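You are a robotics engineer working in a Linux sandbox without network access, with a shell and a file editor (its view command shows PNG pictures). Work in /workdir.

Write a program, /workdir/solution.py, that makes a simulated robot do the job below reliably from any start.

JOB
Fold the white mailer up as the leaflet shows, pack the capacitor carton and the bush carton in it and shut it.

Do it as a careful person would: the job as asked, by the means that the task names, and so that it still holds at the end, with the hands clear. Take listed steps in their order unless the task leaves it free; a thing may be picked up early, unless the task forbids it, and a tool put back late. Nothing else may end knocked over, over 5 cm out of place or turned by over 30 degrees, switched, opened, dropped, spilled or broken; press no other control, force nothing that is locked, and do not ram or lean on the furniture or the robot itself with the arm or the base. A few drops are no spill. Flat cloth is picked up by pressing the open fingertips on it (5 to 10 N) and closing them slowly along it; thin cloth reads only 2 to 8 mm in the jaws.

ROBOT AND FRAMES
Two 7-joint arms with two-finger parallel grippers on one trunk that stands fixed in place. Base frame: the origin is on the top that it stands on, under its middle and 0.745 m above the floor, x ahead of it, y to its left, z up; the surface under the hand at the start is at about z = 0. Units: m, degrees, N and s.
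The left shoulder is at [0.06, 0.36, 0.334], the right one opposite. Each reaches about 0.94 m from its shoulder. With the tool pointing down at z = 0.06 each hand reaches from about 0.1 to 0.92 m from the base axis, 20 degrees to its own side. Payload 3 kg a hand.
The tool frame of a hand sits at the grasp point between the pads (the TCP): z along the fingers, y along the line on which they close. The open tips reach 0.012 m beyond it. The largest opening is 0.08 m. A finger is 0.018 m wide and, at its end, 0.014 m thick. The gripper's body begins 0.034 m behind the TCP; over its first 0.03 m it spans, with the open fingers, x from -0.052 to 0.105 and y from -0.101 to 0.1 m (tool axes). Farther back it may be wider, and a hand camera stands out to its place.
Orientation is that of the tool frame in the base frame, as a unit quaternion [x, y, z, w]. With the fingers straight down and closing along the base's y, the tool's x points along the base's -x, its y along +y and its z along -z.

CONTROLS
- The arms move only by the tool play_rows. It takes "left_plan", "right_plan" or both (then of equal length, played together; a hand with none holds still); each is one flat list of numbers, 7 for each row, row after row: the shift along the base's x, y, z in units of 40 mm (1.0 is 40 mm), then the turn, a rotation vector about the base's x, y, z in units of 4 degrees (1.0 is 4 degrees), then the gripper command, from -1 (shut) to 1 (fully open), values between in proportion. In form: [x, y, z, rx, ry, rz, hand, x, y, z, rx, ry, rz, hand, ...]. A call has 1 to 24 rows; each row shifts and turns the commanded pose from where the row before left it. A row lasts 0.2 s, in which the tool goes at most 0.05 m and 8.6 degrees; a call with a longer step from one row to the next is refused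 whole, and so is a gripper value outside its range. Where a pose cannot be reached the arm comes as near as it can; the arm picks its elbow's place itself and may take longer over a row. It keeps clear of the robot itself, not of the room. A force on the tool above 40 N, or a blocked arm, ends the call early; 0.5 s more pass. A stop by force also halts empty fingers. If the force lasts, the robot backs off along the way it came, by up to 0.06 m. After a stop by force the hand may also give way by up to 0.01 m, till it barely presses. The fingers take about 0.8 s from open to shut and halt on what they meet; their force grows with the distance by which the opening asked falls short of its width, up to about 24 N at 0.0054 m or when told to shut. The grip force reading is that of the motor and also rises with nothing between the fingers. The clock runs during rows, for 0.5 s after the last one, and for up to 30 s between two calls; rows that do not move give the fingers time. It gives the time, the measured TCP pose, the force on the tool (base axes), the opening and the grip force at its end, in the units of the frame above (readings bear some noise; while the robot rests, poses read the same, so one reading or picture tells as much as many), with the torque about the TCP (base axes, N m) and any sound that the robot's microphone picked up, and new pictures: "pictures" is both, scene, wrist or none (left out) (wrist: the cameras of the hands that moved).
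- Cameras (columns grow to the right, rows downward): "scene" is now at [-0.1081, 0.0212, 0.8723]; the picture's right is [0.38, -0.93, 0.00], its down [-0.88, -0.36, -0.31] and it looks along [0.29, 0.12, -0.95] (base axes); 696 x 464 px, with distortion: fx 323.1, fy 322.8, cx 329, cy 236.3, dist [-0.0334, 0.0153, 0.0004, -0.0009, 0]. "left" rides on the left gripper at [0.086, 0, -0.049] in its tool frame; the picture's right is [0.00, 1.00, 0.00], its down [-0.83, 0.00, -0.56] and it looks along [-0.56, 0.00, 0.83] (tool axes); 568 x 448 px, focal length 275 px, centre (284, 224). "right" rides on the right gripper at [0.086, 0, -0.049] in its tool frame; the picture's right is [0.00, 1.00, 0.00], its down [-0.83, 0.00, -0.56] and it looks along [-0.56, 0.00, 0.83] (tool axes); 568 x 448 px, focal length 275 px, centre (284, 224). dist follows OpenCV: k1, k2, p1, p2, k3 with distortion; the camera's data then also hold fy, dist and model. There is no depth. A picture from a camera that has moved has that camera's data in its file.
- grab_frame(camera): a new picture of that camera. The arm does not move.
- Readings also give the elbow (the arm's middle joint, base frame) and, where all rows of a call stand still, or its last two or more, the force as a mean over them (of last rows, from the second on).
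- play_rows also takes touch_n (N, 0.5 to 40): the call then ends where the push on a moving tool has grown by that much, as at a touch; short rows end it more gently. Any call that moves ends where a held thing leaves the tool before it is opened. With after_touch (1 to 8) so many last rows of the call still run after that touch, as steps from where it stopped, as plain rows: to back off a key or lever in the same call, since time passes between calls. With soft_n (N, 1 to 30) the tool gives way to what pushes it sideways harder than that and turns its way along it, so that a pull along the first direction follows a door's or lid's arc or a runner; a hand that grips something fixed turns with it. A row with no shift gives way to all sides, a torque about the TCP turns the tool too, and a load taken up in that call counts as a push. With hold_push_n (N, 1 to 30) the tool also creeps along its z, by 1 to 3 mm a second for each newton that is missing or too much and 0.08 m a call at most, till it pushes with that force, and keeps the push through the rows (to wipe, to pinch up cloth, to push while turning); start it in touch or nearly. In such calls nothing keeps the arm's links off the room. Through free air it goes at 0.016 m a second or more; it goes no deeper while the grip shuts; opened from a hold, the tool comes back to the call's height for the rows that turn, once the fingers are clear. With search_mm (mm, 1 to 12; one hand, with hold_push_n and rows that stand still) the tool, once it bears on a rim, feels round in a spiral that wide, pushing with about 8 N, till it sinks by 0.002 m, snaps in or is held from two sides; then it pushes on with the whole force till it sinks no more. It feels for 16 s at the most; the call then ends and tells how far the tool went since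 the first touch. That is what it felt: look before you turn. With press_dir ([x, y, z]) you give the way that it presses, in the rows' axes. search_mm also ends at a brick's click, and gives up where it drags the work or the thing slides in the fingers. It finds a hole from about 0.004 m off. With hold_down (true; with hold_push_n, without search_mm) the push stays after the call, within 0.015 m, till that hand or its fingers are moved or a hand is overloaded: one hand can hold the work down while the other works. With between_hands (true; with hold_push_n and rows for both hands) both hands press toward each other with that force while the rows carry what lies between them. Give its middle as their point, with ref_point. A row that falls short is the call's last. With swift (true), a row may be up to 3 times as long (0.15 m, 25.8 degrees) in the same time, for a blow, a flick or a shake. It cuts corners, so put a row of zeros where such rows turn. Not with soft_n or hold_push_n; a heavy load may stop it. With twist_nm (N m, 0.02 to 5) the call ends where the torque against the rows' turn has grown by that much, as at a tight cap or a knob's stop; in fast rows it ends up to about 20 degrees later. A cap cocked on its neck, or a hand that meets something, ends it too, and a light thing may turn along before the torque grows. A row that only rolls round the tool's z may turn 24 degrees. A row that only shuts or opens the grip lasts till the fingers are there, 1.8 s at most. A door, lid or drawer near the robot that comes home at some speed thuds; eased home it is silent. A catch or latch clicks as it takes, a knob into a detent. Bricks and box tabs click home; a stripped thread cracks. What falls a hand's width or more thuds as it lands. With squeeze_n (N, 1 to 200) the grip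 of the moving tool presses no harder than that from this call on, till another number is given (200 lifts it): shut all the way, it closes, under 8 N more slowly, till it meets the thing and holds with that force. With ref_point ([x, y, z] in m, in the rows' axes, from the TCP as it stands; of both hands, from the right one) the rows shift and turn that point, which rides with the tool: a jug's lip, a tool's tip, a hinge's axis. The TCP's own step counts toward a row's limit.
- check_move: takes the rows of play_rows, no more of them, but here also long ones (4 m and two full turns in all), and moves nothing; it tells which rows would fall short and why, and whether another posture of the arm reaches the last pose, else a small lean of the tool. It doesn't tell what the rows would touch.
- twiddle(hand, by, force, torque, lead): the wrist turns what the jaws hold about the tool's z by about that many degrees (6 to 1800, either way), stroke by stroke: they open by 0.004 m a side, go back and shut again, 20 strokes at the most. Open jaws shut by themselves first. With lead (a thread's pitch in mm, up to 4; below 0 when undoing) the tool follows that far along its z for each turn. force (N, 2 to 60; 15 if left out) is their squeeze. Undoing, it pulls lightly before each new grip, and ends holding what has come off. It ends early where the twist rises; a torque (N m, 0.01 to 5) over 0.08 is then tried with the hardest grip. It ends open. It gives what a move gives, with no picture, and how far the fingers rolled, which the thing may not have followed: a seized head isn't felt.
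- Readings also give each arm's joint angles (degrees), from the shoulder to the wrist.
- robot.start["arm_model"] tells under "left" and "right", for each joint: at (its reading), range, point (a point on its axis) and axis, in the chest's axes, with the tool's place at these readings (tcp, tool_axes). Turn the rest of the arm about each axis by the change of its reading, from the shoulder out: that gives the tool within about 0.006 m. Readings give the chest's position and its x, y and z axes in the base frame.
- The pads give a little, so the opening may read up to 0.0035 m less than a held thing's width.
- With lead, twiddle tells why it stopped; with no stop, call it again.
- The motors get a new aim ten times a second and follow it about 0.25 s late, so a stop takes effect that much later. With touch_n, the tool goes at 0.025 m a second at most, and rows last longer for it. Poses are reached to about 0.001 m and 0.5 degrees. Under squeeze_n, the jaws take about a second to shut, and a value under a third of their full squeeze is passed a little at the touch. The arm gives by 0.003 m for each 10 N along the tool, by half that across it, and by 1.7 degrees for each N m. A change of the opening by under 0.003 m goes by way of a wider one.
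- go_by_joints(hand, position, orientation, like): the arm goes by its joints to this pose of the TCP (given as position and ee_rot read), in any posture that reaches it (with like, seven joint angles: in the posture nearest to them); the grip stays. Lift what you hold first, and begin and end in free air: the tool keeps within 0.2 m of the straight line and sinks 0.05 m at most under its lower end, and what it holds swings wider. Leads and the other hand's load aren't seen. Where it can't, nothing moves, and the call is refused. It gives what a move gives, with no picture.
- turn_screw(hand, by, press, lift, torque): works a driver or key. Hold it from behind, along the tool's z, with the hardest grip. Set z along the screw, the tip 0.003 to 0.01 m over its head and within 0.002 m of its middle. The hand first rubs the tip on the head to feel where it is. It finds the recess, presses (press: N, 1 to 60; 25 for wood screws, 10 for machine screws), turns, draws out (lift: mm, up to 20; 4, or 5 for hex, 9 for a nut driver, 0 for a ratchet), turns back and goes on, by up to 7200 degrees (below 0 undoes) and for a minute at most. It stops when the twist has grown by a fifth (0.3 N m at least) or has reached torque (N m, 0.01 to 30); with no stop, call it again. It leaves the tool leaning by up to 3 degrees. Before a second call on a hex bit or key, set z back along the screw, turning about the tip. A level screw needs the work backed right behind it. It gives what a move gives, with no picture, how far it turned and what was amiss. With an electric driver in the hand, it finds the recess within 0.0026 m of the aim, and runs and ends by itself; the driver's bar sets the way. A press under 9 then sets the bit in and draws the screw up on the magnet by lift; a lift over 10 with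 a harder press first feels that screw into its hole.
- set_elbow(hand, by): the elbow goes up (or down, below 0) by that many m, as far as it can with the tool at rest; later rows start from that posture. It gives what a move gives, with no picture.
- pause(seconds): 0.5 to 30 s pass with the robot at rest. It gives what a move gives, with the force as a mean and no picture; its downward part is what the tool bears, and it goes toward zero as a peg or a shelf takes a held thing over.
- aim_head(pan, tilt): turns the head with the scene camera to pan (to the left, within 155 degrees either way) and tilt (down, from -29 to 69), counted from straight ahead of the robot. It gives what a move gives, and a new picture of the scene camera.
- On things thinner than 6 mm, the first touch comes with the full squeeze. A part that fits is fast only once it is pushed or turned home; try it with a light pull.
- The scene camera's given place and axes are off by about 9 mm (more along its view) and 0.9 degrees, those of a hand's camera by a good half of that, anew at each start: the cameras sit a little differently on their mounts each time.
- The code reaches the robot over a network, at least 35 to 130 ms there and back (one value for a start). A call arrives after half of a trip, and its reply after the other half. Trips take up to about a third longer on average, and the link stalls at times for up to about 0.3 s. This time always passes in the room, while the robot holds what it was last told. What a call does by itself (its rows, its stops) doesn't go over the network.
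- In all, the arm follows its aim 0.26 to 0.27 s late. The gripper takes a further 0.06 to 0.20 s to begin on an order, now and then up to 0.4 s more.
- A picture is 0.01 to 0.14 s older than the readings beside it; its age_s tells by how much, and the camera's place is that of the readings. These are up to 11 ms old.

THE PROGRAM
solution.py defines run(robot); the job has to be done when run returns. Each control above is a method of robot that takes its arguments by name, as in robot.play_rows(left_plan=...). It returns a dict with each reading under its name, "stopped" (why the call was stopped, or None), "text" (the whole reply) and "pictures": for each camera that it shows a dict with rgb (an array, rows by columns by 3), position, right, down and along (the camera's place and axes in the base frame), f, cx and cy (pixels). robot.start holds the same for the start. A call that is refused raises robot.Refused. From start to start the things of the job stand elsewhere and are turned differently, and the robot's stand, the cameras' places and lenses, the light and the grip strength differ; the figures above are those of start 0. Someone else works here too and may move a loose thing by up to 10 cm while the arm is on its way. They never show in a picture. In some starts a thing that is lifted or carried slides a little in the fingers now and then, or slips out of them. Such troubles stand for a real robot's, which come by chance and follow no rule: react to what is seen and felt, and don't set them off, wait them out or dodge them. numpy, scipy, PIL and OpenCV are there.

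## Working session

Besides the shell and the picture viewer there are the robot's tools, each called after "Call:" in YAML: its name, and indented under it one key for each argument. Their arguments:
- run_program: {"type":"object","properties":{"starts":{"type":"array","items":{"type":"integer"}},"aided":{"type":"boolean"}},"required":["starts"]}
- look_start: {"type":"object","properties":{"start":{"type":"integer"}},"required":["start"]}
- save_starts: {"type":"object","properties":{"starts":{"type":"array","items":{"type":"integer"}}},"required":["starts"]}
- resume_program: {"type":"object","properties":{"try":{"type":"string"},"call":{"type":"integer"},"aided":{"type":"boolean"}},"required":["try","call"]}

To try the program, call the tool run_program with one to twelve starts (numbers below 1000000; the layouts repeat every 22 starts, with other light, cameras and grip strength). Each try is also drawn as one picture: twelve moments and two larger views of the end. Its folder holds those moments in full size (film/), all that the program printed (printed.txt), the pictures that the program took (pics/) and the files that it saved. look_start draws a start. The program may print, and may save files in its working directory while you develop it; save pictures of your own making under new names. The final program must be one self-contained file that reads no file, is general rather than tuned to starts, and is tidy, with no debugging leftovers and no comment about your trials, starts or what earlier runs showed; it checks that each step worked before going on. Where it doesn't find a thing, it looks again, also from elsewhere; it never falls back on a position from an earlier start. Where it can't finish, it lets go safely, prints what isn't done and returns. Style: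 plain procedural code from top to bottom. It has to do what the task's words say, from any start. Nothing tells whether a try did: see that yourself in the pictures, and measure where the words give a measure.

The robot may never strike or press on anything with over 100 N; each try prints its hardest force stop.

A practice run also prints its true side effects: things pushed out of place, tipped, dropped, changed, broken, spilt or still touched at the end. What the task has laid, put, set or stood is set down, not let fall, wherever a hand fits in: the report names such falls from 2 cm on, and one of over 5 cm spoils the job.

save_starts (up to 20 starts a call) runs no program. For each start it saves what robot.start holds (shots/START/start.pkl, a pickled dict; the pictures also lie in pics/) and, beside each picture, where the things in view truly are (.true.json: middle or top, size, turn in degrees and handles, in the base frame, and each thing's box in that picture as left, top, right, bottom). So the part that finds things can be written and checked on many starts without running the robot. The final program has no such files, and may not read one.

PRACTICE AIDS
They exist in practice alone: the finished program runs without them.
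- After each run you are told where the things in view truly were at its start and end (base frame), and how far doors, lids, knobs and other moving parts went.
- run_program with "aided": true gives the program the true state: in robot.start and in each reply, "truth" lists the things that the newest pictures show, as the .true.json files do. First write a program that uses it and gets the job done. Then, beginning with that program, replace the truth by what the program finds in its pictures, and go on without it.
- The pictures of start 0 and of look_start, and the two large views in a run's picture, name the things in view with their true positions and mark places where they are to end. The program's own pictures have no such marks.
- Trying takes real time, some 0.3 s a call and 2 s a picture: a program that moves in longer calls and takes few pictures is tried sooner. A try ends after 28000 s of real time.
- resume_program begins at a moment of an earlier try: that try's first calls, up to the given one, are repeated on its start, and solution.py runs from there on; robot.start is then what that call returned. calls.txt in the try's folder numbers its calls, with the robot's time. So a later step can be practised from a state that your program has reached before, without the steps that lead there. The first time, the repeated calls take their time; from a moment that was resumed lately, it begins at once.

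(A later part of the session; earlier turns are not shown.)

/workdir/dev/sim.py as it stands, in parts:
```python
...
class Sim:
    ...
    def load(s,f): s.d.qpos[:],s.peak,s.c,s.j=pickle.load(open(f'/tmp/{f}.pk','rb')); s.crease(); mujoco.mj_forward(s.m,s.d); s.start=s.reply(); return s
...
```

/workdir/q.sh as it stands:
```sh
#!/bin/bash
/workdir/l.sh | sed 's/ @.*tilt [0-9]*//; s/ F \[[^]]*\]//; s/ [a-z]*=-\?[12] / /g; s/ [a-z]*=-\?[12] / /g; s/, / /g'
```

```bash
cd /workdir && cat dev/s1.py dev/s2.py dev/t1.py dev/t2.py dev/t3.py
```

```text
def slot(s, f, z, gap): return B(0, 81*s, z, 90*f, ly=-35*f, gap=gap, by=(-9,0,0))
def place(goals, s=1, f=1):
    h='left'; locate()
    go(h, slot(s,f,120,41)); go(h, slot(s,f,7,41), step=20); go(h, slot(s,f,-0.5,41), step=1.5, rest=1); go(h, slot(s,f,-0.5,0), rest=3, squeeze_n=200); show(h,'slot',True)
    way=[]
    for g in goals:
        b0=S['box'].copy(); d=np.array(g)-b0; n=int(max(np.hypot(*d[:2])/12, abs(d[2])/4))+1
        for k in range(1,n+1): S['box']=b0+d*k/n; way.append(slot(s,f,0.3,0))
    go(h,*way,rest=2); show(h,'placed',True)
    go(h, slot(s,f,0.3,41), rest=1); go(h, slot(s,f,8,41), step=3); go(h, slot(s,f,60,41)); locate()
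def lift(h, hinge, out, L, top, over=4, step=5, z0=-0.3, az=None, stops=(), lean=0, leave=True, side=-4):
    e=np.array([cosd(out),sind(out)]); az=out if az is None else az; s=np.sign(cosd(az-out))
    def P(a,r,z=z0): return B(*(np.array(hinge)+r*cosd(a)*e),z+0.98+r*sind(a),az,*(lean*a/top*e+side*np.array([-e[1],e[0]])),gap=0,by=(-9*s,0,0))
    go(h,P(0,L+4,70)); go(h,P(0,L+4,6)); go(h,P(0,L+4,0.2),step=1.2,rest=1); go(h,P(0,L,0.2),P(0,L-over),step=1.2,rest=1); show(h,'push',True)
    a=0
    for b in (*stops,top):
        go(h,*[P(l,L-over) for l in np.linspace(a,b,int(np.ceil((b-a)/step))+1)[1:]]); show(h,b); a=b
    if leave: go(h,P(top,L+15),step=5,rest=1); show(h,'rest')
def wall(a,gap,y=26,r=18,az=90): return B(52.5+r*cosd(a),y,1.5+r*sind(a),az,lx=90-a,gap=gap)
def carry(h,f,goals):
    way=[]
    for g in goals:
        b0=S['box'].copy(); d=np.array(g)-b0; n=int(max(np.hypot(*d[:2])/15, abs(d[2])/5))+1
        for k in range(1,n+1): S['box']=b0+d*k/n; way.append(f())
    go(h,*way,rest=1)
LOW=[340,-220,100,-180,0,0,80]
PARK={'right':[480,-380,330,-180,0,0,80],'left':[480,300,330,90,0,0,80]}
def front():
    A,H='left','right'
    fly(H,[330,-60,200,-160,0,0,80]); go(H, B(-32,0,60,-180,gap=80), B(-32,0,7,-180,-4,gap=80)); go(H,B(-32,0,2,-180,-4,gap=80), B(-31,-1.5,-6,-180,-4,gap=80), step=1.2, rest=2); show(H,'hold',True)
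    fly(A,[390,50,200,21,0,0,0])
    lift(A,(52.5,26),0,58.5,75,over=6,lean=8)
    go(A,[400,120,200,21,0,0,80])
    go(H,B(-32,0,20,-180,gap=80),step=5); go(H,B(0,0,80,-180,gap=80),[290,-140,100,-170,0,0,80],LOW)
def front2():
    A,H='left','right'
    locate()
    fly(A,B(90,26,130,90,gap=80)); go(A,B(70,26,60,90,gap=80),B(70,26,11,90,gap=80))
    go(A,B(64,26,13,90,gap=30),wall(90,0,r=18),step=2.5,rest=2); show(A,'grip')
    go(A,*[wall(b,0,r=20) for b in (100,110,122)],rest=1); show(A,120,True)
    go(A,*[wall(b,0,r=20) for b in (115,105)]); show(A,'back')
    carry(A,lambda:wall(105,0,r=21),[(240,-125,0),(285,-140,0)]); show(A,'carry',True)
    go(A,wall(102,80,r=21),rest=2); go(A,wall(102,80,r=110)); locate(); show(A,'free')
def hold(h,x,y,az,gap=80,z=-5,lx=0,ly=0,by=(0,0,0)):
    P=lambda z:B(x,y,z,az,lx,ly,gap,by)
    go(h,P(110),P(8)); go(h,P(z),step=1.2,rest=2); show(h,'hold',True)
def unhold(h,z=100):
    go(h,alter(h,z=S['c'][h][2]+15),step=4); go(h,alter(h,z=z))
def tilt(a,lam,gap=0,y=60,r=20): return B(-52.5+105*cosd(a)-r*sind(lam),y,1.5+105*sind(a)+r*cosd(lam),90,lx=-lam,gap=gap)
def front2():
    A,H='left','right'
    locate()
    fly(A,B(90,60,130,90,gap=80)); go(A,B(70,60,60,90,gap=80),B(70,60,11,90,gap=80))
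    go(A,B(64,60,13,90,gap=30),tilt(0,0,r=18),step=2.5,rest=2); show(A,'grip')
    go(A,tilt(0,10,r=19)); carry(A,lambda:tilt(0,10,r=19),[(245,-70,0)]); show(A,'carry',True); locate()
    P=lambda z:B(-88,-20,z,-180,-4,gap=80)
    go(H,[260,-155,70,-180,0,0,80],[220,-150,40,-180,0,0,80],[165,-120,20,-180,0,0,80],P(8)); go(H,P(-3),step=1.2,rest=2); show(H,'hold',True)
    for a0,a1 in ((0,20),(20,45),(45,65),(65,30)):
        go(A,*[tilt(a,10-a/6.5) for a in np.linspace(a0,a1,6)[1:]],rest=1); show(A,a1); print(force(H))
    go(H,P(15),step=4); grab('scene'); raise Stop
    carry(A,lambda:tilt(30,5),[(255,-135,0)]); go(A,*[tilt(a,5) for a in (20,10,0)]); show(A,'down',True)
def front():
    A,H='left','right'
    go(A,up(S['c'][A],150)); fly(A,[400,60,220,20,0,0,0])
    P=lambda z,x=-38:B(x,28,z,-180,4,gap=80)
    fly(H,[330,-90,170,-180,0,0,80]); go(H,[250,-100,90,-180,0,0,80],P(40),P(7)); go(H,P(2),P(-6,-37),step=1.2,rest=2,guard=False); show(H,'hold',True); locate()
    go(A,B(130,28,130,0))
    lift(A,(52.5,28),0,58.5,70,over=6,lean=8)
    def Q(a,r=48,off=0): return B(52.5+r*cosd(a)+(1.5+off)*sind(a),28,1.5+r*sind(a)-(1.5+off)*cosd(a),0,np.interp(a,[50,100,130],[0,30,42]),0,0,by=(-9,0,0))
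    go(A,B(125,28,60,0),B(120,28,20,0)); 
    go(A,*[Q(a,off=o) for a,o in ((45,8),(60,6),(75,5),(90,4))],step=8); show(A,90)
    for a in (105,120,130): go(A,Q(a,off=1),step=6,rest=1); show(A,a)
    S['robot'].pause(seconds=25); go(A,Q(105,off=1),Q(80,off=5),B(120,28,70,0,10),step=10); show(A,'rest')
    go(A,[400,60,220,20,0,0,0])
def shove(goal):
    H='right'
    go(H,B(-38,28,6,-180,4,gap=80),step=4); show(H,'unloaded'); go(H,B(30,0,6,-180,0,gap=80)); show(H,'near'); P=lambda:B(42.5,0,5,-180,0,gap=80); go(H,P(),step=2); show(H,'at')
    way=[]; b0=S['box'].copy(); d=np.array(goal)-b0
    for k in range(1,21): S['box']=b0+d*k/20; way.append(P())
    go(H,*way,rest=1); show(H,'shoved',True); locate()
def press(H,x,y,az,z0=9):
    P=lambda z:B(x,y,z,az,4*cosd(az),4*sind(az),80)
    go(H,alter(H,z=max(z0,S['c'][H][2])),step=4); go(H,P(z0)); go(H,P(9)); go(H,P(-6),step=1.2,rest=2,guard=False); show(H,'hold'); locate()
def press(H,x,y,az,z0=9,z=-5):
    P=lambda z:B(x,y,z,az,4*cosd(az),4*sind(az),80)
    go(H,alter(H,z=max(z0,S['c'][H][2])),step=4); go(H,P(z0)); go(H,P(9)); go(H,P(z),step=1.2,rest=2,guard=False); show(H,'hold',True); locate()
def flip(dx=84,dy=-15):
    h,H='left','right'; y=20
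    P=lambda z,x=-66:B(x,y,z,-180,4,gap=80)
    go(H,alter(H,z=S['c'][H][2]+15),step=4); go(H,P(9)); go(H,P(-4),step=1.2,rest=2,guard=False); show(H,'hold',True); locate()
    def Q(a,r,d=0): return B(-52.5+r*cosd(a),y,1.7+r*sind(a)-d,0,np.interp(a,[10,47],[0,24]),-4,0,by=(-9,0,0))
    go(h,Q(0,130,-20),Q(0,125,-4)); go(h,Q(0,110),step=4); go(h,Q(0,102),step=1.2,rest=1); show(h,'push',True)
    go(h,*[Q(a,np.interp(a,[20,47],[102,105])) for a in np.linspace(0,47,20)[1:]],rest=1); show(h,47)
    go(h,Q(35,106),Q(22,106),Q(20,106)+[10,0,0,0,0,0,0],step=10); show(h,'eased'); go(h,alter(h,z=140),[290,80,170,20,0,0,80])
    go(H,P(5.5),step=3); go(H,B(30,0,5.5,-180,gap=80),step=10); R=lambda:B(42.5,0,5.5,-180,gap=80); go(H,R(),step=3); show(H,'rocked',True)
    carry(H,R,[(294,-106,0)]); go(H,B(20,0,5.5,-180,gap=80)); show(H,'shoved',True); locate()
    go(H,B(10,-126,14,-160,gap=80)); show(H,'pre',True)
    S['swing'][H]=-60; settle(H); show(H,'swivel',True)
    press(H,28,-124,-160)
def back():
    h,H='left','right'
    def P(a,az,lx,ly,y=125.5,d=14,off=0):
        r=133+(125.5-y)*0.35
        return B(-52.5-r*cosd(a),y,1.5+r*sind(a),az,lx,ly,80,by=(0,-40+off,-d))
    fly(h,[190,0,150,15,0,0,80]); go(h,P(14,12,-4,18.5,d=-30,off=15),P(14,12,-4,18.5,d=18,off=10)); show(h,'down',True)
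    go(h,P(14,16,-4,18.5,d=18,off=1),P(23,20,-4,19,d=15),P(32,25,-4.5,19,d=12),step=10,rest=1); show(h,32,True)
    go(h,P(34,45,-5,19),P(36,68,-5,19),P(40,68,-6,19,y=105),step=10,rest=1); show(h,40,True)
    f=lambda a,v:np.interp(a,[40,75,92],v)
    go(h,*[P(a,f(a,[68,85,90]),f(a,[-6,-6,2]),20,f(a,[105,108,114]),d=f(a,[14,18,22])) for a in np.linspace(40,92,12)],step=14,rest=1); show(h,92,True)
    go(h,*[wgrip(92,g) for g in (70,60,50,40,30,20,10,0)],rest=2); show(h,'grip')
def wgrip(a,gap=0,d=22,c=0,dz=0): return turned(B(-52.5,114,138.5,90,0,20,gap,by=(0,(c-1)*gap/2,-d)),(-52.5,0,1.5),[0,1,0],a-90)+[0,0,dz,0,0,0,0]
def over(goal=(224,-112,-8)):
    h,H='left','right'
    go(H,alter(H,z=12),step=5); go(H,B(30,-128,20,-160,gap=80)); S['swing'][H]=-15; settle(H); go(H,B(34,-130,45,-165,gap=80),B(40,-135,72,-170,gap=80),B(65,-160,85,-175,gap=80),[390,-300,130,-180,0,0,80]); show(H,'away',True)
    go(h,wgrip(92,dz=70)); settle(h,40); carry(h,lambda:wgrip(92,dz=70),[goal]); show(h,'carried',True)
    go(h,wgrip(105,dz=55),wgrip(115,dz=35),wgrip(125,dz=15),wgrip(135),step=12,rest=1); show(h,134,True); S['robot'].pause(seconds=25)
    go(h,wgrip(120),wgrip(105),wgrip(94),step=15,rest=1); carry(h,lambda:wgrip(94),[(248,-80,0)]); go(h,wgrip(94,80,c=1),rest=2); show(h,'open',True)
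    go(h,alter(h,y=S['c'][h][1]+32,ly=0,lx=0),B(40,150,140,60,gap=80)); settle(h,0); show(h,'free',True); locate()
def M(s,x,y,z,az=0,lx=0,ly=0,gap=0,by=(0,0,0)): return B(x,s*y,z,s*az,lx,s*ly,gap,by=(by[0],s*by[1],by[2]))
def HW(s): return ('right','left')[::s]
def fgrip(s,gap=0,a=87,r=24,out=5): return M(s,52.5+r*cosd(a),S.get('gy',-72),1.5+r*sind(a),-90,90-a,-out,gap)
def take(s):
    H,h=HW(s)
    glide(H,fgrip(s,50,86,r=100),fgrip(s,50,86,r=60),fgrip(s,50,86),swing=-30); go(H,fgrip(s,0,86),fgrip(s),rest=3); show(H,'took',True)
def IF(s): return lambda x,y,z,az=0,lx=0,ly=0,gap=80:M(s,x,y,z,az,lx,ly,gap,by=(0,gap/2+7,0))
def fear(s):
    H,h=HW(s); P=IF(s)
    glide(h,P(72,124,80,15,-4),P(72,124,30,15,-4),swing=0); go(h,P(50,126,27,10,-2),P(28,112,27),P(18,88,27),P(22,68,27),step=10,rest=1); show(h,'fe',True)
    go(h,P(18,100,27),P(18,125,50),P(18,130,80)); show(h,'rest')
def draw(*a,**k): pass
def pose(p,R,near,gap):
    u=-R[:,2]; lean=u[:2]/max(np.hypot(*u[:2]),1e-9)*np.degrees(np.arctan2(np.hypot(*u[:2]),u[2]))
    x=Rot.from_rotvec([lean[1],-lean[0],0],degrees=True).apply(R[:,0])
    return np.r_[p,near+wrap(np.degrees(np.arctan2(x[1],x[0]))-near),lean,gap]
def turned(q,at,axis,a):
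    R=Rot.from_rotvec(Rz(S['box'][2])@axis*a,degrees=True).as_matrix(); c=B(*at,0)[:3]
    return pose(c+R@(q[:3]-c),R@axes(q),q[3],q[6])
def strip(s,T=14):
    H,h=HW(s)
    G=lambda t:turned(fgrip(s,a=87-8*t/T),(0,-280*s,0),[s,0,0],t)
    def P(t,a,d=14,off=0,ly=0,gap=80): return M(s,25,-280+368*cosd(t)+123*cosd(a)+off,1.5+368*sind(t)+123*sind(a),0,0,ly,gap,by=(0,-gap/2,-d))
    go(h,M(s,30,150,150,gap=80)); go(H,*[G(t) for t in np.linspace(0,T,8)],rest=1); show(H,'rolled',True)
    go(h,P(T,T,-30,12,8),P(T,T,24,12,8)); show(h,'by',True); draw('by')
    go(h,P(T,T,22,2,8),P(T,T+8,18,0,8),P(T,35,14,0,8),step=10,rest=1); show(h,35)
    K=np.linspace(0,1,12); play({H:[G(T*(1-k)) for k in K],h:[P(T*(1-k),35+25*k,ly=8*(1-k)) for k in K]},1); show(h,60,True); draw('60')
    go(h,P(0,70,gap=50),P(0,80,gap=36),P(0,86,gap=36),step=12,rest=1); show(h,86,True)
    go(h,*[P(0,a,gap=36) for a in (70,55,40)],P(0,38,10,5,gap=36),P(0,38,-25,10,gap=36),step=20); show(h,'rest')
def roll(s,g=36):
    H,h=HW(s)
    P=lambda y,z,gap=g,ly=0:M(s,np.interp(y,[80,170],[-12,30]),y,z,0,0,ly,gap,by=(0,gap/2+14,0))
    A=lambda a,off=0:P(88+122*cosd(a)+off,122*sind(a)-9)
    go(h,P(180,92),P(202,80),A(32,12),*[A(a) for a in range(40,91,10)],step=15); show(h,90)
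    go(h,P(75,105),P(60,92),step=8,rest=1); show(h,'a'); draw('a',((0,8),(35,35)))
    go(h,P(48,76),P(42,60),step=8,rest=1); show(h,'b',True); draw('b',((0,8),(35,35)))
    go(h,P(41,40),step=6,rest=1); show(h,'c')
    go(h,P(41,20),step=6,rest=1); show(h,'d'); draw('d',((0,8),(35,35)))
    go(h,*[P(91-k-14,20,k) for k in range(g,0,-5)],P(70.5,20,0),rest=3); show(h,'pinch'); draw('pinch',((0,8),(35,35)))
def bear(s,way=None):
    H,h=HW(s); P=lambda x,y,z,az,lx,ly,gap:M(s,x,y,z,az,lx,ly,gap,by=(0,-gap/2,0))
    way=way or [(-45,121,27,45,14,14,80),(-27,108,27,25,14,12,60),(-21,88,27,5,12,12,36),(-23,66,27,-5,10,14,24)]
    glide(h,P(-50,150,75,60,10,10,80),P(-82,146,27,60,12,20,80),P(-82,120,27,60,12,20,80),swing=-10); show(h,'behind',True)
    go(h,P(-66,121,27,60,12,20,80),*[P(*w) for w in way],step=10,rest=1); show(h,'be',True); draw('be')
    go(h,P(-21,90,27,0,10,10,50),P(-15,125,27,5,10,0,80),P(0,130,80,0,0,0,80)); show(h,'rest')
def roll(s,g=36):
    H,h=HW(s)
    P=lambda y,z,gap=g,ly=0:M(s,np.interp(y,[80,170],[-8,30]),y,z,0,0,ly,gap,by=(0,gap/2+14,0))
    A=lambda a,off=0:P(88+122*cosd(a)+off,122*sind(a)-9)
    go(h,P(180,92),P(202,80),A(32,12),*[A(a) for a in range(40,91,10)],step=15); show(h,90)
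    go(h,P(75,105),P(60,92),P(48,76),P(42,60),P(41,40),P(41,26),step=8,rest=1); show(h,'d',True)
def prop(s,goal=(172,-12,14),pitch=22,F=85):
    H,h=HW(s); b0=S['box'].copy()
    T=lambda q,k:turned(q,(-52.5,0,0),[0,-1,0],pitch*k)
    S['W']=W=lambda k,g=36,z=26:T(M(s,-8,np.interp(g,[0,36],[84.5,73]),z,-6*k,12*k,4*k,g),k)
    S['G']=G=lambda k,F=F:T(fgrip(s,a=87+(F-87)*k),k); way={H:[],h:[]}
    for k in np.linspace(0,1,16): S['box']=b0+(goal-b0)*k; way[H].append(G(k*k)); way[h].append(W(k*k))
    play(way,1); show(H,'prop',True); show(h,'prop',True)
def pinch(s):
    H,h=HW(s); go(h,*[S['W'](1,g) for g in (26,21,16,11,0)],rest=3); show(h,'pinch')
def pinch(s,z=18):
    H,h=HW(s); W=S['W']; go(h,*[W(1,g,24) for g in (26,21,16)],rest=2); show(h,'near'); go(h,W(1,16,z),step=2,rest=1); show(h,'down'); go(h,W(1,11,z),rest=3); show(h,'11'); go(h,W(1,0,z),rest=3); show(h,'pinch')
```

```bash
cd /workdir && cat dev/sim.py && cat l.sh k.sh && cat dev/post.py
```

```text
"""local stand-in: blank + two floating hands"""
import re, numpy as np, mujoco, cv2, pickle, kin
from scipy.spatial.transform import Rotation as Rot
from scipy.spatial import ConvexHull
def prism(p,z0=-1.5,z1=1.5): return [(x,y,z) for x,y in p for z in (z0,z1)]
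def rect(x0,x1,y0,y1): return [(x0,y0),(x1,y0),(x1,y1),(x0,y1)]
PAN=[('white mailer',None,None,None,0,[rect(-52.5,52.5,-79,79)]+[rect(a,b,79*s,83*s) for s in (1,-1) for a,b in ((-52.5,-38.2),(-16.7,16.7),(38.2,52.5))]+[rect(-52.5,52.5,83*s,88*s) for s in (1,-1)]),
 ('front wall','white mailer',(52.5,0),(0,-1),170,[rect(52.5,111,-85,85)]),('back wall','white mailer',(-52.5,0),(0,1),170,[rect(-111.5,-52.5,-85,85)]),
 ('lid','back wall',(-111.5,0),(0,1),154,[rect(-212.5,-111.5,-77,77)]),
 ('tuck flap','lid',(-212.5,0),(0,1),144,[[(x,y*s) for s in (1,-1) for x,y in ((-212.5,72),(-241,72),(-252,69),(-260,61),(-263,50))]])]
for s,n in ((1,'right'),(-1,'left')):
    for f,m in ((1,'front'),(-1,'back')):
        PAN.append((f'{n} {m} ear',m+' wall',(0,85*s),(s,0),53,[[(v*f,u*s) for u,v in ((85,55.5),(129,55.5),(132.5,59),(132.5,93),(108,107.5),(85,109))]]))
    PAN+=[(n+' outer wall','white mailer',(0,88*s),(s,0),107,[rect(-53.6,53.6,88*s,147.5*s)]),(n+' wall top',n+' outer wall',(0,147.5*s),(s,0),100,[rect(-50,50,147.5*s,154*s)]),
      (n+' inner wall',n+' wall top',(0,154*s),(s,0),99,[[(49.5,154*s),(47,209.5*s),(-47,209.5*s),(-49.5,154*s)],rect(18.5,36.5,209.5*s,212*s),rect(-36.5,-18.5,209.5*s,212*s)]),
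      (n+' lid wing','lid',(0,77*s),(s,0),90,[[(-v,u*s) for u,v in ((77,113.5),(90,117.5),(105,129),(115,141),(125.5,156),(125.5,187),(77,204))]])]
def blk(x0,x1,y0,y1,h0,h1): return prism(rect(x0,x1,y0,y1),-h0,-h1)
cam=[tuple(np.array([86,0,-61.3])+a*np.array([-.83,0,-.56])+[0,b,0]+c*np.array([-.56,0,.83])) for a in (-21,21) for b in (-21,21) for c in (-20,4)]
HAND={'body':blk(-20,20,-100,100,46,47)+blk(-30,30,-100,100,85,112),'block':blk(-52,-30,-17,17,56,98),'cam':cam,'arm':blk(20,95,-15,15,85,108),'wrist':prism([(44*np.cos(a),44*np.sin(a)) for a in np.arange(12)*np.pi/6],-112,-260)}
FING=lambda s:{'tip':blk(-9,9,0,14*s,0,18),'fin':blk(-8.5,8.5,2*s,13.5*s,17,18)+blk(-10,10,2*s,24*s,32,50)}
def build():
    A=[];M={}
    def g(n,v,ex=''):
        M[n]=V=np.array(v,float)
        if len(V)==8 and all(len(set(V[:,i]))==2 for i in range(3)): return f'<geom name="{n}" type="box" pos="{" ".join(map(str,V.mean(0)/1000))}" size="{" ".join(map(str,np.ptp(V,axis=0)/2000))}" {ex}/>'
        A.append(f'<mesh name="{n}" vertex="{" ".join(f"{c/1000:.5f}" for p in v for c in p)}"/>'); return f'<geom name="{n}" type="mesh" mesh="{n}" {ex}/>'
    def body(P):
        n,par,pos,ax,L,ps=P
        j='<freejoint/>' if par is None else f'<joint name="{n}" pos="{pos[0]/1000} {pos[1]/1000} 0" axis="{ax[0]} {ax[1]} 0" damping="{L*2e-5}" armature="2e-5" frictionloss="{L*0.85e-3*0.1}" solimpfriction="0.999 0.9999 0.001"/>'
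        return f'<body name="{n}">{j}'+''.join(g(f'{n}#{i}',prism(p),'density="180" conaffinity="3"') for i,p in enumerate(ps))+''.join(body(Q) for Q in PAN if Q[1]==n)+'</body>'
    W=body(PAN[0]);E=''
    for h in ('left','right'):
        W+=f'<body name="{h}" gravcomp="1" pos="1 0 1"><freejoint name="{h}"/><inertial pos="0 0 0" mass="1" diaginertia=".01 .01 .01"/>'+''.join(g(f'{h[0].upper()}.{k}',v) for k,v in HAND.items())
        for s in '+-': W+=f'<body name="{h}{s}" gravcomp="1"><joint name="{h}{s}" type="slide" axis="0 {s}1 0" range="0 .04" damping="300"/><inertial pos="0 0 0" mass=".1" diaginertia=".0001 .0001 .0001"/>'+''.join(g(f'{h[0].upper()}.{k}{s}',v) for k,v in FING(int(s+'1')).items())+'</body>'
        W+=f'</body><body name="{h}5" mocap="true" pos="1 1 2"><geom name="{h[0].upper()}.bulge" size=".052" contype="2" conaffinity="0"/>'
        W+='</body>'; E+=f'<joint joint1="{h}+" joint2="{h}-"/>'
    x=f'<mujoco><compiler angle="radian"/><option timestep="0.002" integrator="implicitfast" cone="elliptic" impratio="50" noslip_iterations="4"><flag multiccd="enable"/></option><default><geom friction="0.35" solref="0.006 1" solimp="0.97 0.995 0.001"/></default><asset>{"".join(A)}</asset><worldbody><geom name="table" type="plane" size="2 2 .1"/><geom name="post" type="cylinder" size=".022 .2" pos="0 0 .25"/>{W}</worldbody><equality>{E}</equality></mujoco>'
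    return mujoco.MjModel.from_xml_string(x),M
BOXES={'pole':[((365,150,-99),(900,190,530)),((415,100,-99),(900,140,530)),((415,200,-99),(900,240,530)),((-900,-590,-99),(-65,-550,530))],'shelf':[((440,400,-99),(900,900,900))],'post':[((-22,-22,0),(22,22,900))],'shirt':[((230,190,0),(400,400,60))]}
def spheres(h,j):
    p,R,P,A=kin.fk(h,np.radians(j)); P=P*1000; sg=1 if h=='right' else -1; e=P[4]+A[4]*384*np.sign((P[3]-P[4])@A[4]); L=lambda a,b,r,n=6:[np.r_[a+(b-a)*t,r] for t in np.linspace(0,1,n)]
    tip=p*1000+R[:,2]*12.3; side=A[5]*sg
    out=L(P[1],P[2],60)+L(P[3]-55*A[3],P[3]+55*A[3],56,3)+L(e,(e+P[4])/2,58)+L((e+P[4])/2+70*side,P[4]+95*side,30)+L(P[4],P[4]+80*side,52,3)+L(tip-R[:,2]*125,tip-R[:,2]*240,44,4)
    return np.array(out+[np.r_[tip+R@v,0] for k in ('body','block','cam') for v in HAND[k]]+[np.r_[tip,9]])
def clear(h,j):
    X=spheres(h,j); C,r=X[:,:3],X[:,3]; o={k:min((np.linalg.norm(C-np.clip(C,a,b),axis=1)-r).min() for a,b in v) for k,v in BOXES.items()}
    m=(C[:,2]-r<265)&(C[:,1]-r<90); edge=np.interp(C[:,1],[-400,-320,-272,-115,0,20,90],[335,342,354,383,360,375,375])
    o['leaf']=min(((edge+.577*C[:,2]-C[:,0])*.866-r)[m],default=99); return o
class Sim:
    class Refused(Exception): pass
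    hide='tip./(front$|floor|.outer|.inner|.wing)|ear/.(outer|walltop|inner)'
    def __init__(s,box=(240,0,0),peaks={},hands=None):
        s.m,s.M=build(); s.d=d=mujoco.MjData(s.m); s.c={}; s.con={}; s.views=[]; s.sq={'left':24,'right':24}; s.j={'left':[0,0,0,130,0,50,-90],'right':[0,0,0,130,0,50,0]}; s.warn={}
        d.qpos[:3]=box[0]/1000,box[1]/1000,.0015; d.qpos[3:7]=np.roll(Rot.from_euler('z',box[2],degrees=True).as_quat(),1)
        s.J=[s.m.joint(P[0]) for P in PAN[1:]]; s.qa=np.array([j.qposadr[0] for j in s.J]); s.ji=np.array([j.id for j in s.J]); s.My=np.array([P[4]*0.78e-3 for P in PAN[1:]])
        s.peak=np.radians([peaks.get(P[0],10) for P in PAN[1:]]); s.crease(); d.qpos[s.qa]=s.m.qpos_spring[s.qa]
        for h,y in (('left',.3),('right',-.38)): s.put(h,np.array([.48,y,.34]),Rot.from_euler('z',90 if y>0 else -180,degrees=True).as_matrix()@np.diag([1.,-1,-1]),.08)
        s.start=s.reply(); s.warn={}
    def save(s,f): pickle.dump((s.d.qpos,s.peak,s.c,s.j),open(f'/tmp/{f}.pk','wb'))
    def load(s,f): s.d.qpos[:],s.peak,s.c,s.j=pickle.load(open(f'/tmp/{f}.pk','rb')); s.crease(); mujoco.mj_forward(s.m,s.d); s.start=s.reply(); return s
    def arm(s,h,p,R):
        s.j[h],e,P=kin.ik(h,p,R,s.j[h]); j=s.j[h]; W=lambda k,v:s.warn.__setitem__(k,max(v,s.warn.get(k,0))); t=h[0].upper()
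        if e>1e-3: W(t+'-SHORT',e*1000)
        if j[3]>172.5: W(t+'j4',j[3])
        if j[5]<-27: W(t+'j6-',-j[5])
        if abs(j[4])>75: W(t+'j5',abs(j[4]))
        for k,v in clear(h,j).items():
            if v<12: s.warn[t+k]=min(v,s.warn.get(t+k,99))
        s.d.mocap_pos[int(h=='right')]=P[4]+kin.fk(h,np.radians(j))[3][5]*(.08 if h=='right' else -.08)
    def gaps(s):
        G={t:[s.m.geom(f'{t}.{k}').id for k in ('body','block','cam','wrist','bulge','fin+','fin-')] for t in 'LR'}
        d,a,b=min((mujoco.mj_geomDistance(s.m,s.d,a,b,.04,None),a,b) for a in G['L'] for b in G['R'])
        if 0!=d<min(.03,s.warn.get('gap',(1,))[0]): s.warn['gap']=(d,s.m.geom(a).name+s.m.geom(b).name)
    def put(s,h,p,R,g):
        s.arm(h,p,R)
        s.c[h]=[p,R,g]; s.d.joint(h).qpos[:]=np.r_[p+R[:,2]*.0123,np.roll(Rot.from_matrix(R).as_quat(),1)]
        for k in '+-': s.d.joint(h+k).qpos=g/2
        mujoco.mj_forward(s.m,s.d)
    def crease(s):
        s.peak=np.maximum(s.peak,s.d.qpos[s.qa]); rest=0.56*(s.peak-0.1745); s.m.qpos_spring[s.qa]=rest; s.m.jnt_stiffness[s.ji]=s.My/(s.peak-rest)
    kin=False
    def run(s,to,n=100):
        if s.kin:
            for h in to: s.put(h,*to[h])
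            return s.gaps()
        d=s.d; m=s.m; a={h:list(v) for h,v in s.c.items()}; s.c.update(to); H=[]; e=np.zeros(3); f6=np.zeros(6)
        m0=d.mocap_pos.copy()
        for h in to: s.arm(h,*to[h][:2])
        m1=d.mocap_pos.copy(); s.gaps()
        for h in a:
            t=np.arange(1,n+1)[:,None]/n; R=Rot.from_rotvec(t*Rot.from_matrix(s.c[h][1]@a[h][1].T).as_rotvec())*Rot.from_matrix(a[h][1])
            H.append((m.joint(h).qposadr[0],m.joint(h).dofadr[0],a[h][0]+t*(s.c[h][0]-a[h][0])+R.apply([0,0,.0123]),np.ascontiguousarray(np.roll(R.as_quat(),1,1)),a[h][2]+t[:,0]*(s.c[h][2]-a[h][2]),s.sq[h]))
        for k in range(n):
            for q,v,P,Q,G,sq in H:
                d.qfrc_applied[v:v+3]=2700*(P[k]-d.qpos[q:q+3])-100*d.qvel[v:v+3]; mujoco.mju_subQuat(e,Q[k],d.qpos[q+3:q+7]); d.qfrc_applied[v+3:v+6]=34*e-1.1*d.qvel[v+3:v+6]
                d.qfrc_applied[v+6:v+8]=.75*min(max(4400*(G[k]-(G[k]<1e-4)*.005-d.qpos[q+7]-d.qpos[q+8]),-sq),24)
            d.mocap_pos[:]=m0+(m1-m0)*(k+1)/n; mujoco.mj_step(m,d)
            if k%5==0:
                s.crease()
                for i in range(d.ncon):
                    n1,n2=sorted(m.geom(g).name.split('#')[0] for g in d.contact[i].geom)
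                    if n1[1]=='.' or 'table' not in (n1,n2):
                        mujoco.mj_contactForce(m,d,i,f6); s.con[n1,n2]=max(s.con.get((n1,n2),0),f6[0])
    def reply(s):
        d=s.d; r={'text':'','stopped':None,'chest position':[0,0,.334]}
        for h in s.c:
            b=d.body(h); R=b.xmat.reshape(3,3); p=b.xpos-R[:,2]*.0123; az=np.degrees(np.arctan2(R[1,0],R[0,0])); sg=1 if h=='left' else -1; az=(sg*az+110)%360-110
            r.update({h+'_position':p,h+'_ee_rot':Rot.from_matrix(R).as_quat(),h+'_width':float(d.joint(h+'+').qpos[0]+d.joint(h+'-').qpos[0]),h+'_ft_force':2700*(p-s.c[h][0]),h+'_joint angles':s.j[h],h+'_finger_force':20*(s.c[h][2]<1e-4)})
        R=d.body('white mailer').xmat.reshape(3,3)
        r['truth']=[{'name':'white mailer','centre':d.qpos[:3].copy(),'yaw':90+np.degrees(np.arctan2(R[1,0],R[0,0])),'tilt':round(np.degrees(np.arccos(min(R[2,2],1))))}]+[{'name':j.name,'now':np.degrees(d.qpos[j.qposadr[0]])} for j in s.J]
        return r
    def play_rows(s,left_plan=None,right_plan=None,squeeze_n=None,**kw):
        pl={h:np.reshape(v,(-1,7)) for h,v in (('left',left_plan),('right',right_plan)) if v}
        if squeeze_n:
            for h in pl: s.sq[h]=min(squeeze_n,24)
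        for i in range(len(next(iter(pl.values())))):
            s.run({h:[s.c[h][0]+v[i,:3]*.04,Rot.from_rotvec(v[i,3:6]*4,degrees=True).as_matrix()@s.c[h][1],(v[i,6]+1)*.04] for h,v in pl.items()})
        s.run({},200); return s.reply()
    def go_by_joints(s,hand,position,orientation,like=None): 
        s.j[hand]=like or s.j[hand]; p,R=np.array(position),Rot.from_quat(orientation).as_matrix()
        if np.linalg.norm(p-s.c[hand][0])<.04: s.run({hand:[p,R,s.c[hand][2]]}); s.warn['~'+hand[0]]=s.warn.get('~'+hand[0],0)+1
        else: s.put(hand,p,R,s.c[hand][2])
        return s.reply()
    def pause(s,seconds): s.run({},100); return s.reply()
    def grab_frame(s,camera): return s.reply()
    def contacts(s):
        ab=lambda n:n if n[1]=='.' else n.replace('right ','+').replace('left ','-').replace(' wall','').replace('white mailer','floor').replace('lid wing','wing').replace(' ','')
        o=' '.join(f'{ab(a)}/{ab(b)}:{f:.1f}' for (a,b),f in sorted(s.con.items()) if f>.15 and (a[:2]!=b[:2] or a[1]!='.') and not re.search(s.hide,ab(a)+'/'+ab(b))); s.con={}; o+=''.join(f' !{k}'+(f'{v[0]*1000:.0f}{v[1]}' if k=='gap' else f':{v:.0f}') for k,v in s.warn.items()); s.warn={}; return o
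    def draw(s,tag='',views=((0,8),(90,8),(35,35)),size=320,sc=1.0,at=(0,0,60)):
        out=[]; c=s.d.qpos[:3]*1000+at
        for az,el in views:
            V=Rot.from_euler('zy',[-az,el],degrees=True).as_matrix(); im=np.full((size,size,3),255,np.uint8); zb=np.full((size,size),-1e9); yy,xx=np.mgrid[:size,:size]
            for n,v in s.M.items():
                b=s.d.body(s.m.geom(n).bodyid[0]); p=(v@b.xmat.reshape(3,3).T+b.xpos*1000-c)@V.T*sc; p=np.c_[size/2+p[:,1],size/2-p[:,2],p[:,0]]; H=ConvexHull(p)
                col=np.array((255,150,90) if n[:2]=='L.' else (110,110,255) if n[:2]=='R.' else (90,220,120) if 'ear' in n else (60,220,240) if 'wing' in n or 'tuck' in n else (240,170,240) if 'inner' in n else (220,220,220))
                for t,e in zip(H.simplices,H.equations):
                    if e[2]<1e-3: continue
                    mk=np.zeros((size,size),np.uint8); cv2.fillConvexPoly(mk,np.round(p[t,:2]).astype(np.int32),1); z=np.clip(-(e[0]*xx+e[1]*yy+e[3])/e[2],p[t,2].min(),p[t,2].max()); mk=(mk>0)&(z>zb); zb[mk]=z[mk]; im[mk]=col*(.62+.38*(e[:3]@[.4,-.7,.59]))
            cv2.putText(im,f'{tag} az{az}',(3,12),0,.4,(0,0,0)); out.append(im)
        s.views.append(np.vstack(out))
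    def write(s,f='/tmp/v.png'): n=min(len(v) for v in s.views); cv2.imwrite(f,np.hstack([v[:n] for v in s.views[-5:]]))
#!/bin/bash
( cat dev/lib1.py dev/s1.py dev/s2.py dev/t1.py dev/t2.py dev/t3.py; cat <<'F'
import sys; sys.path.insert(0,'/workdir/dev'); from sim import Sim
def show(h,tag='',J=False): print(tag,'F',force(h),f"w{measured(h)[6]:.0f}",angles(),*([np.round(S['r'][h+'_joint angles']).astype(int).tolist()] if J else []),'::',S['robot'].contacts())
def draw(*a,**k): S['robot'].draw(*a,**k)
F
cat; echo "if S['robot'].views: S['robot'].write()" ) > /tmp/loc.py; cd /tmp; python3 loc.py
#!/bin/bash
( echo "Sim.kin=True; angles=lambda:''"; cat ) | /workdir/q.sh | sed 's/:: *//; s/  */ /g' | cut -c1-130
import sys; sys.path.insert(0,'/workdir/dev')
from kin import *
exec(open('/workdir/dev/lib1.py').read())
def sols(h,q,n=60,seed=0):
    rng=np.random.default_rng(seed); out=[]
    p,R=tcp(q),axes(q); sh=np.array([.06,.36*SIDE[h]]); az=-SIDE[h]*np.degrees(np.arctan2(*(p[:2]-sh)[::-1]))
    for j5 in range(-160,161,20):
        best=None
        for k in range(6):
            q0=[az+rng.normal()*20,10+rng.normal()*15,rng.normal()*15,150,j5,rng.normal()*20,rng.uniform(-200,110)]
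            j,e,P=ik(h,p,R,q0,w=[1,1,1,1,0,1,1])
            c=abs(j[2])+abs(j[1]-10)
            if e<1e-3 and P[3][2]>0.4 and (best is None or c<best[0]): best=(c,j,P)
        if best: print('  ',np.round(best[1]).astype(int),'elbow',np.round(best[2][3]*1000),'wrist',np.round(best[2][4]*1000))
if __name__=='__main__':
    for a in sys.argv[2:]:
        q=np.array(eval(a),float); print(q); sols(sys.argv[1],np.r_[q,np.zeros(7-len(q))])
```

```bash
cd /workdir && ls runs/082_start0 runs/082_start0/film && tail -20 runs/082_start0/printed.txt && tail -8 solution.py && tail -32 runs/080_start0/printed.txt
```

```text
runs/082_start0:
calls.txt
film
film.png
pics
printed.txt
solution.py
texts.txt

runs/082_start0/film:
00_199s.png
01_210s.png
02_210s.png
03_222s.png
04_234s.png
05_247s.png
06_247s.png
07_262s.png
08_277s.png
09_277s.png
10_277s.png
11_289s.png
prop r [ 38.5 -71.6  63. ] e [ 0.4  0.4 -0.9] F [ 1.6 -0.  -2.3] w3 F=86 B=65 |+ fe=89 be=88 o=88 t=53 i=93 |- o=1 t=1 @[165.   2.  21.] 20 tilt 19 J [120  14 -57 170 -18 -13 -27]
prop l [-20.4  72.3  39.2] e [ 0.6 -0.7 -1.6] F [-1.  -1.2  1.3] w36 F=86 B=65 |+ fe=89 be=88 o=88 t=53 i=93 |- o=1 t=1 @[165.   2.  21.] 20 tilt 19 J [143  13 -53 172   8   0 -84]
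near l [-18.9  77.8  38.4] e [ 1.4 -1.6 -0.5] F [ 1.1 -2.6  1.2] w25 F=86 B=65 |+ fe=89 be=89 o=89 t=49 i=109 |- o=1 t=1 i=1 @[165.   3.  21.] 19 tilt 19
down l [-17.   78.3  34.4] e [ 1. -1.  1.] F [ 0.   0.4 10.7] w20 F=88 B=65 |+ fe=89 be=89 o=90 t=48 i=115 |- o=1 t=1 i=1 @[165.   1.  20.] 18 tilt 17
11 l [-17.   78.6  34.3] e [ 0.9 -2.4  0.9] F [ 2.  -2.8 10.4] w20 F=88 B=65 |+ fe=89 be=89 o=90 t=49 i=115 |- o=1 t=1 i=1 @[165.   1.  20.] 18 tilt 17
pinch l [-16.7  80.5  34.4] e [ 1.3 -4.   1.1] F [ 1.3 -7.7  7.5] w20 F=88 B=65 |+ fe=90 be=89 o=90 t=50 i=115 |- o=1 t=1 i=1 @[165.   3.  20.] 18 tilt 17
15 l [-16.5  81.1  33.5] e [ 0.4 -3.4  2.9] F [ 1.6 -7.6 16.1] w19 F=88 B=66 |+ fe=90 be=89 o=90 t=50 i=115 |- o=1 t=1 @[165.   3.  20.] 18 tilt 17
open l [-19.2  73.8  40.6] e [ 1.8  0.8 -0.2] F [-0.1 -0.7  0.5] w36 F=89 B=68 |+ fe=89 be=89 o=89 t=43 i=102 |- o=1 t=1 @[166.   1.  21.] 18 tilt 17
end l [-37.7  71.7  86.6] e [ 1.7 -1.3  0.4] F [ 0.  -0.5 -0.1] w37 F=84 B=76 lid=6 |+ fe=83 be=77 o=55 t=33 i=68 |- t=1 @[164.   2.  20.] 20 tilt 21
    play(way,1); show(H,'prop',True); show(h,'prop',True)
def pinch(s):
    H,h=HW(s); go(h,*[S['W'](1,g) for g in (26,21,16,11,0)],rest=3); show(h,'pinch')
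def pinch(s,z=18):
    H,h=HW(s); W=S['W']; go(h,*[W(1,g,24) for g in (26,21,16)],rest=2); show(h,'near'); go(h,W(1,16,z),step=2,rest=1); show(h,'down'); go(h,W(1,11,z),rest=3); show(h,'11'); go(h,W(1,0,z),rest=3); show(h,'pinch')
def main():
    S['box']=np.array([247,-77,0.]); S['c']['left'][6]=36; prop(1,(168,5,20),22,83); grab('scene'); pinch(1); W=S['W']; h='left'; grab('left'); grab('right')
    go(h,W(1,0,15),step=1.5,rest=2); show(h,15); go(h,W(1,36,26),rest=3); show(h,'open'); go(h,W(1,36,75)); show(h,'end'); grab('left')
took r [ 54.6 -72.   26.2] e [ 0.9 -0.   0.7] F [-0.4 -0.3  1.8] w3 F=86 B=75 |+ fe=1 |- @[248. -86.   2.] -2 tilt 0 J [  1  14  25 168 -32   0 -31]
behind l [-46.6  99.4  27.5] e [ 0.8 -0.5  0.8] F [ 0.4  0.  -0.1] w80 F=87 B=75 |+ fe=1 |- @[248. -78.   2.] 0 tilt 0 J [  7  28  37 164 -30 -13 -50]
be l [-23.7  54.4  30.4] e [ 0.1 -0.   0.4] F [0.4 1.7 1.5] w24 F=87 B=79 lid=1 |+ fe=1 be=122 |- @[248. -78.   2.] 1 tilt 0 J [  2  34  44 150 -61   6 -85]
rest l [-0.7 90.9 81. ] e [-0.7  0.9  1. ] F [-0.1  0.6 -0.2] w80 F=87 B=76 lid=1 |+ fe=1 be=62 |- @[248. -78.   2.] 0 tilt 0
fe l [ 22.4 115.4  27.3] e [0.4 0.4 0.3] F [-0.4  0.8  1.5] w79 F=87 |+ fe=140 be=61 |- @[248. -78.   2.] 0 tilt 0 J [  52   16    3  157   -5    7 -120]
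rest l [ 18.6 175.3  80.8] e [ 0.6 -1.7  0.8] F [ 0.1 -0.3  1.5] w80 F=87 |+ fe=71 be=61 |- @[248. -78.   2.] 0 tilt 0
rolled r [ 58.4 -85.2  74.9] e [ 1.3 -1.   0.2] F [-0.1  0.1  0.3] w3 F=64 B=72 |+ fe=71 be=61 |- fe=1 o=2 t=2 i=2 @[250. -85.  55.] 1 tilt 20 J [-67  28  80 169 -27  14 -52]
by l [ 26.4 163.6 102.5] e [ 1.4 -1.9  0.4] F [-0.2  0.3  0.1] w80 F=64 B=72 |+ fe=71 be=61 |- fe=1 o=2 t=2 i=2 @[251. -85.  55.] 1 tilt 20 J [  59   -6   -4  169   23   11 -148]
35 l [ 24.4 136.4 152.9] e [-0.6  0.1  0.1] F [-0.3  0.8  0.8] w80 F=65 B=72 |+ fe=71 be=61 o=14 t=8 i=8 |- fe=1 o=2 t=2 i=2 @[250. -85.  56.] 0 tilt 20
60 l [ 24.8 108.8  94.5] e [-0.2 -0.7  0.5] F [-0.1  3.1  2.6] w80 F=86 |+ fe=82 be=65 o=46 t=14 i=13 |- o=1 t=1 i=1 @[246. -79.   2.] 1 tilt 0 J [  53    2    4  158   -1   20 -122]
86 l [ 24.8  77.8 110.3] e [-0.2 -0.8  0.1] F [0.5 0.6 0.1] w36 F=86 |+ fe=88 be=83 o=78 t=11 i=7 |- o=1 t=1 i=1 @[246. -79.   2.] 1 tilt 0 J [  54    2    6  153   -1   24 -120]
rest l [ 24.4 175.8 101. ] e [-0.6 -1.1 -1.2] F [-0.2 -0.2  0.2] w36 F=86 B=65 |+ fe=79 be=61 o=35 t=4 i=1 |- o=1 t=1 i=1 @[247. -78.   2.] 0 tilt 0
90 l [ -9.8 120.3 112.2] e [-1.5  0.3 -0.8] F [ 0.9  0.4 -0.4] w36 F=86 |+ fe=88 be=86 o=83 t=10 i=5 |- o=1 t=1 i=1 @[246. -79.   2.] 1 tilt 0
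a l [-11.7  91.5  92.3] e [ 0.3 -0.5  0.3] F [ 1.9 -0.1  3.1] w36 F=86 |+ fe=90 be=91 o=90 t=29 i=14 |- o=1 t=1 i=1 @[247. -79.   2.] 0 tilt 0
b l [-11.6  73.6  61.3] e [ 0.4 -0.4  1.3] F [0.4 1.3 4.1] w36 F=86 B=64 |+ fe=90 be=96 o=90 t=64 i=34 |- o=1 t=1 @[247. -79.   2.] 0 tilt 0 J [  67   10   -3  155    2   14 -117]
c l [-12.9  72.1  41.4] e [-0.9 -0.9  1.4] F [-0.2 -0.4  2.6] w36 F=86 B=64 |+ fe=89 be=88 o=87 t=62 i=71 |- o=1 t=1 @[247. -79.   2.] 0 tilt 0
d l [-11.2  72.4  21.7] e [ 0.8 -0.6  1.7] F [-0.3 -1.8  2.8] w36 F=86 B=64 |+ fe=89 be=88 o=88 t=55 i=94 |- o=1 t=1 @[247. -78.   2.] 0 tilt 0
pinch l [-10.2  81.4  22.3] e [ 1.8 -3.1  2.3] F [ 2.4 -7.5  0.6] w19 F=86 B=65 |+ fe=89 be=89 o=90 t=50 i=115 |- o=1 t=1 @[247. -75.   2.] -1 tilt 0
   resync left [ 2.6 -6.6  3.7]
   resync left [-3.7  8.  -3.5]
end l [-13.1  85.9 116.5] e [0. 0. 0.] F [0.  0.  0.7] w30 F=86 |+ fe=83 be=66 o=48 t=32 i=64 |- o=1 t=1 @[247. -78.   2.] 0 tilt 0
```

View /workdir/start0/pics/000_scene.png

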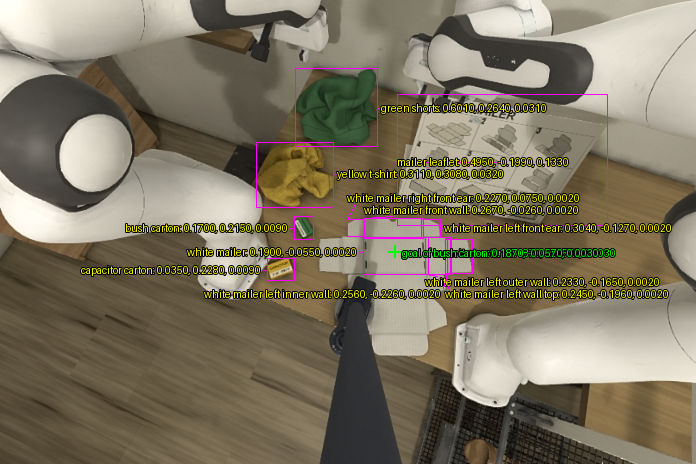

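```bash
cd /workdir && ls runs/082_start0/pics | head -20; python3 - <<'E'
import cv2,glob,numpy as np
f=sorted(glob.glob('runs/082_start0/pics/*.png')); print(f)
ims=[cv2.imread(x) for x in f if 'scene' not in x]
cv2.imwrite('/tmp/v.png',np.hstack(ims[-3:]))
E
python3 - <<'E'
import json
t=json.load(open('/workdir/shots/0/pics/000_scene.true.json')) if __import__('os').path.exists('/workdir/shots/0/pics/000_scene.true.json') else None
if t:
    for x in (t if isinstance(t,list) else t.get('things',t)):
        if 'mailer' in x['name']: print({k:v for k,v in x.items() if k not in('box','pixel box')})
E
```

```text
158_scene.json
158_scene.png
163_left.json
163_left.png
164_right.json
164_right.png
168_left.json
168_left.png
['runs/082_start0/pics/158_scene.png', 'runs/082_start0/pics/163_left.png', 'runs/082_start0/pics/164_right.png', 'runs/082_start0/pics/168_left.png']
{'name': 'white mailer', 'centre': [0.19, -0.055, 0.002], 'size': [0.176, 0.105, 0.003], 'yaw': 111.0, 'tilt': 0, 'foot_top_z': [0.0, 0.003]}
{'name': 'white mailer inside', 'top': [0.187, -0.057, 0.003], 'size': [0.132, 0.078], 'yaw': 111.0}
{'name': 'mailer leaflet', 'centre': [0.495, -0.199, 0.133], 'size': [0.42, 0.193, 0.265], 'yaw': -80.0, 'tilt': 0, 'foot_top_z': [0.0, 0.265]}
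{'name': 'white mailer left front ear', 'centre': [0.304, -0.127, 0.002], 'handles': [[0.307, -0.145, 0.002]], 'moves': 'turns', 'axis': [-0.93, -0.36, 0.0], 'pivot': [0.298, -0.105, 0.002], 'now': -0.0, 'shut_open': [90.0, 0.0]}
{'name': 'white mailer front wall', 'centre': [0.267, -0.026, 0.002], 'moves': 'turns', 'axis': [0.36, -0.93, 0.0], 'pivot': [0.239, -0.036, 0.002], 'now': 0.0, 'shut_open': [90.0, 0.0]}
{'name': 'white mailer right front ear', 'centre': [0.227, 0.075, 0.002], 'handles': [[0.217, 0.09, 0.002]], 'moves': 'turns', 'axis': [0.93, 0.36, 0.0], 'pivot': [0.237, 0.054, 0.002], 'now': -0.0, 'shut_open': [90.0, 0.0]}
{'name': 'white mailer left outer wall', 'centre': [0.233, -0.165, 0.002], 'moves': 'turns', 'axis': [-0.93, -0.36, 0.0], 'pivot': [0.222, -0.137, 0.002], 'now': -0.0, 'shut_open': [90.0, 0.0]}
{'name': 'white mailer left wall top', 'centre': [0.245, -0.196, 0.002], 'moves': 'turns', 'axis': [-0.93, -0.36, 0.0], 'pivot': [0.243, -0.193, 0.002], 'now': 0.0, 'shut_open': [90.0, 0.0]}
{'name': 'white mailer left inner wall', 'centre': [0.256, -0.226, 0.002], 'handles': [[0.264, -0.246, 0.002]], 'moves': 'turns', 'axis': [-0.93, -0.36, 0.0], 'pivot': [0.246, -0.199, 0.002], 'now': 0.0, 'shut_open': [90.0, 0.0]}
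```

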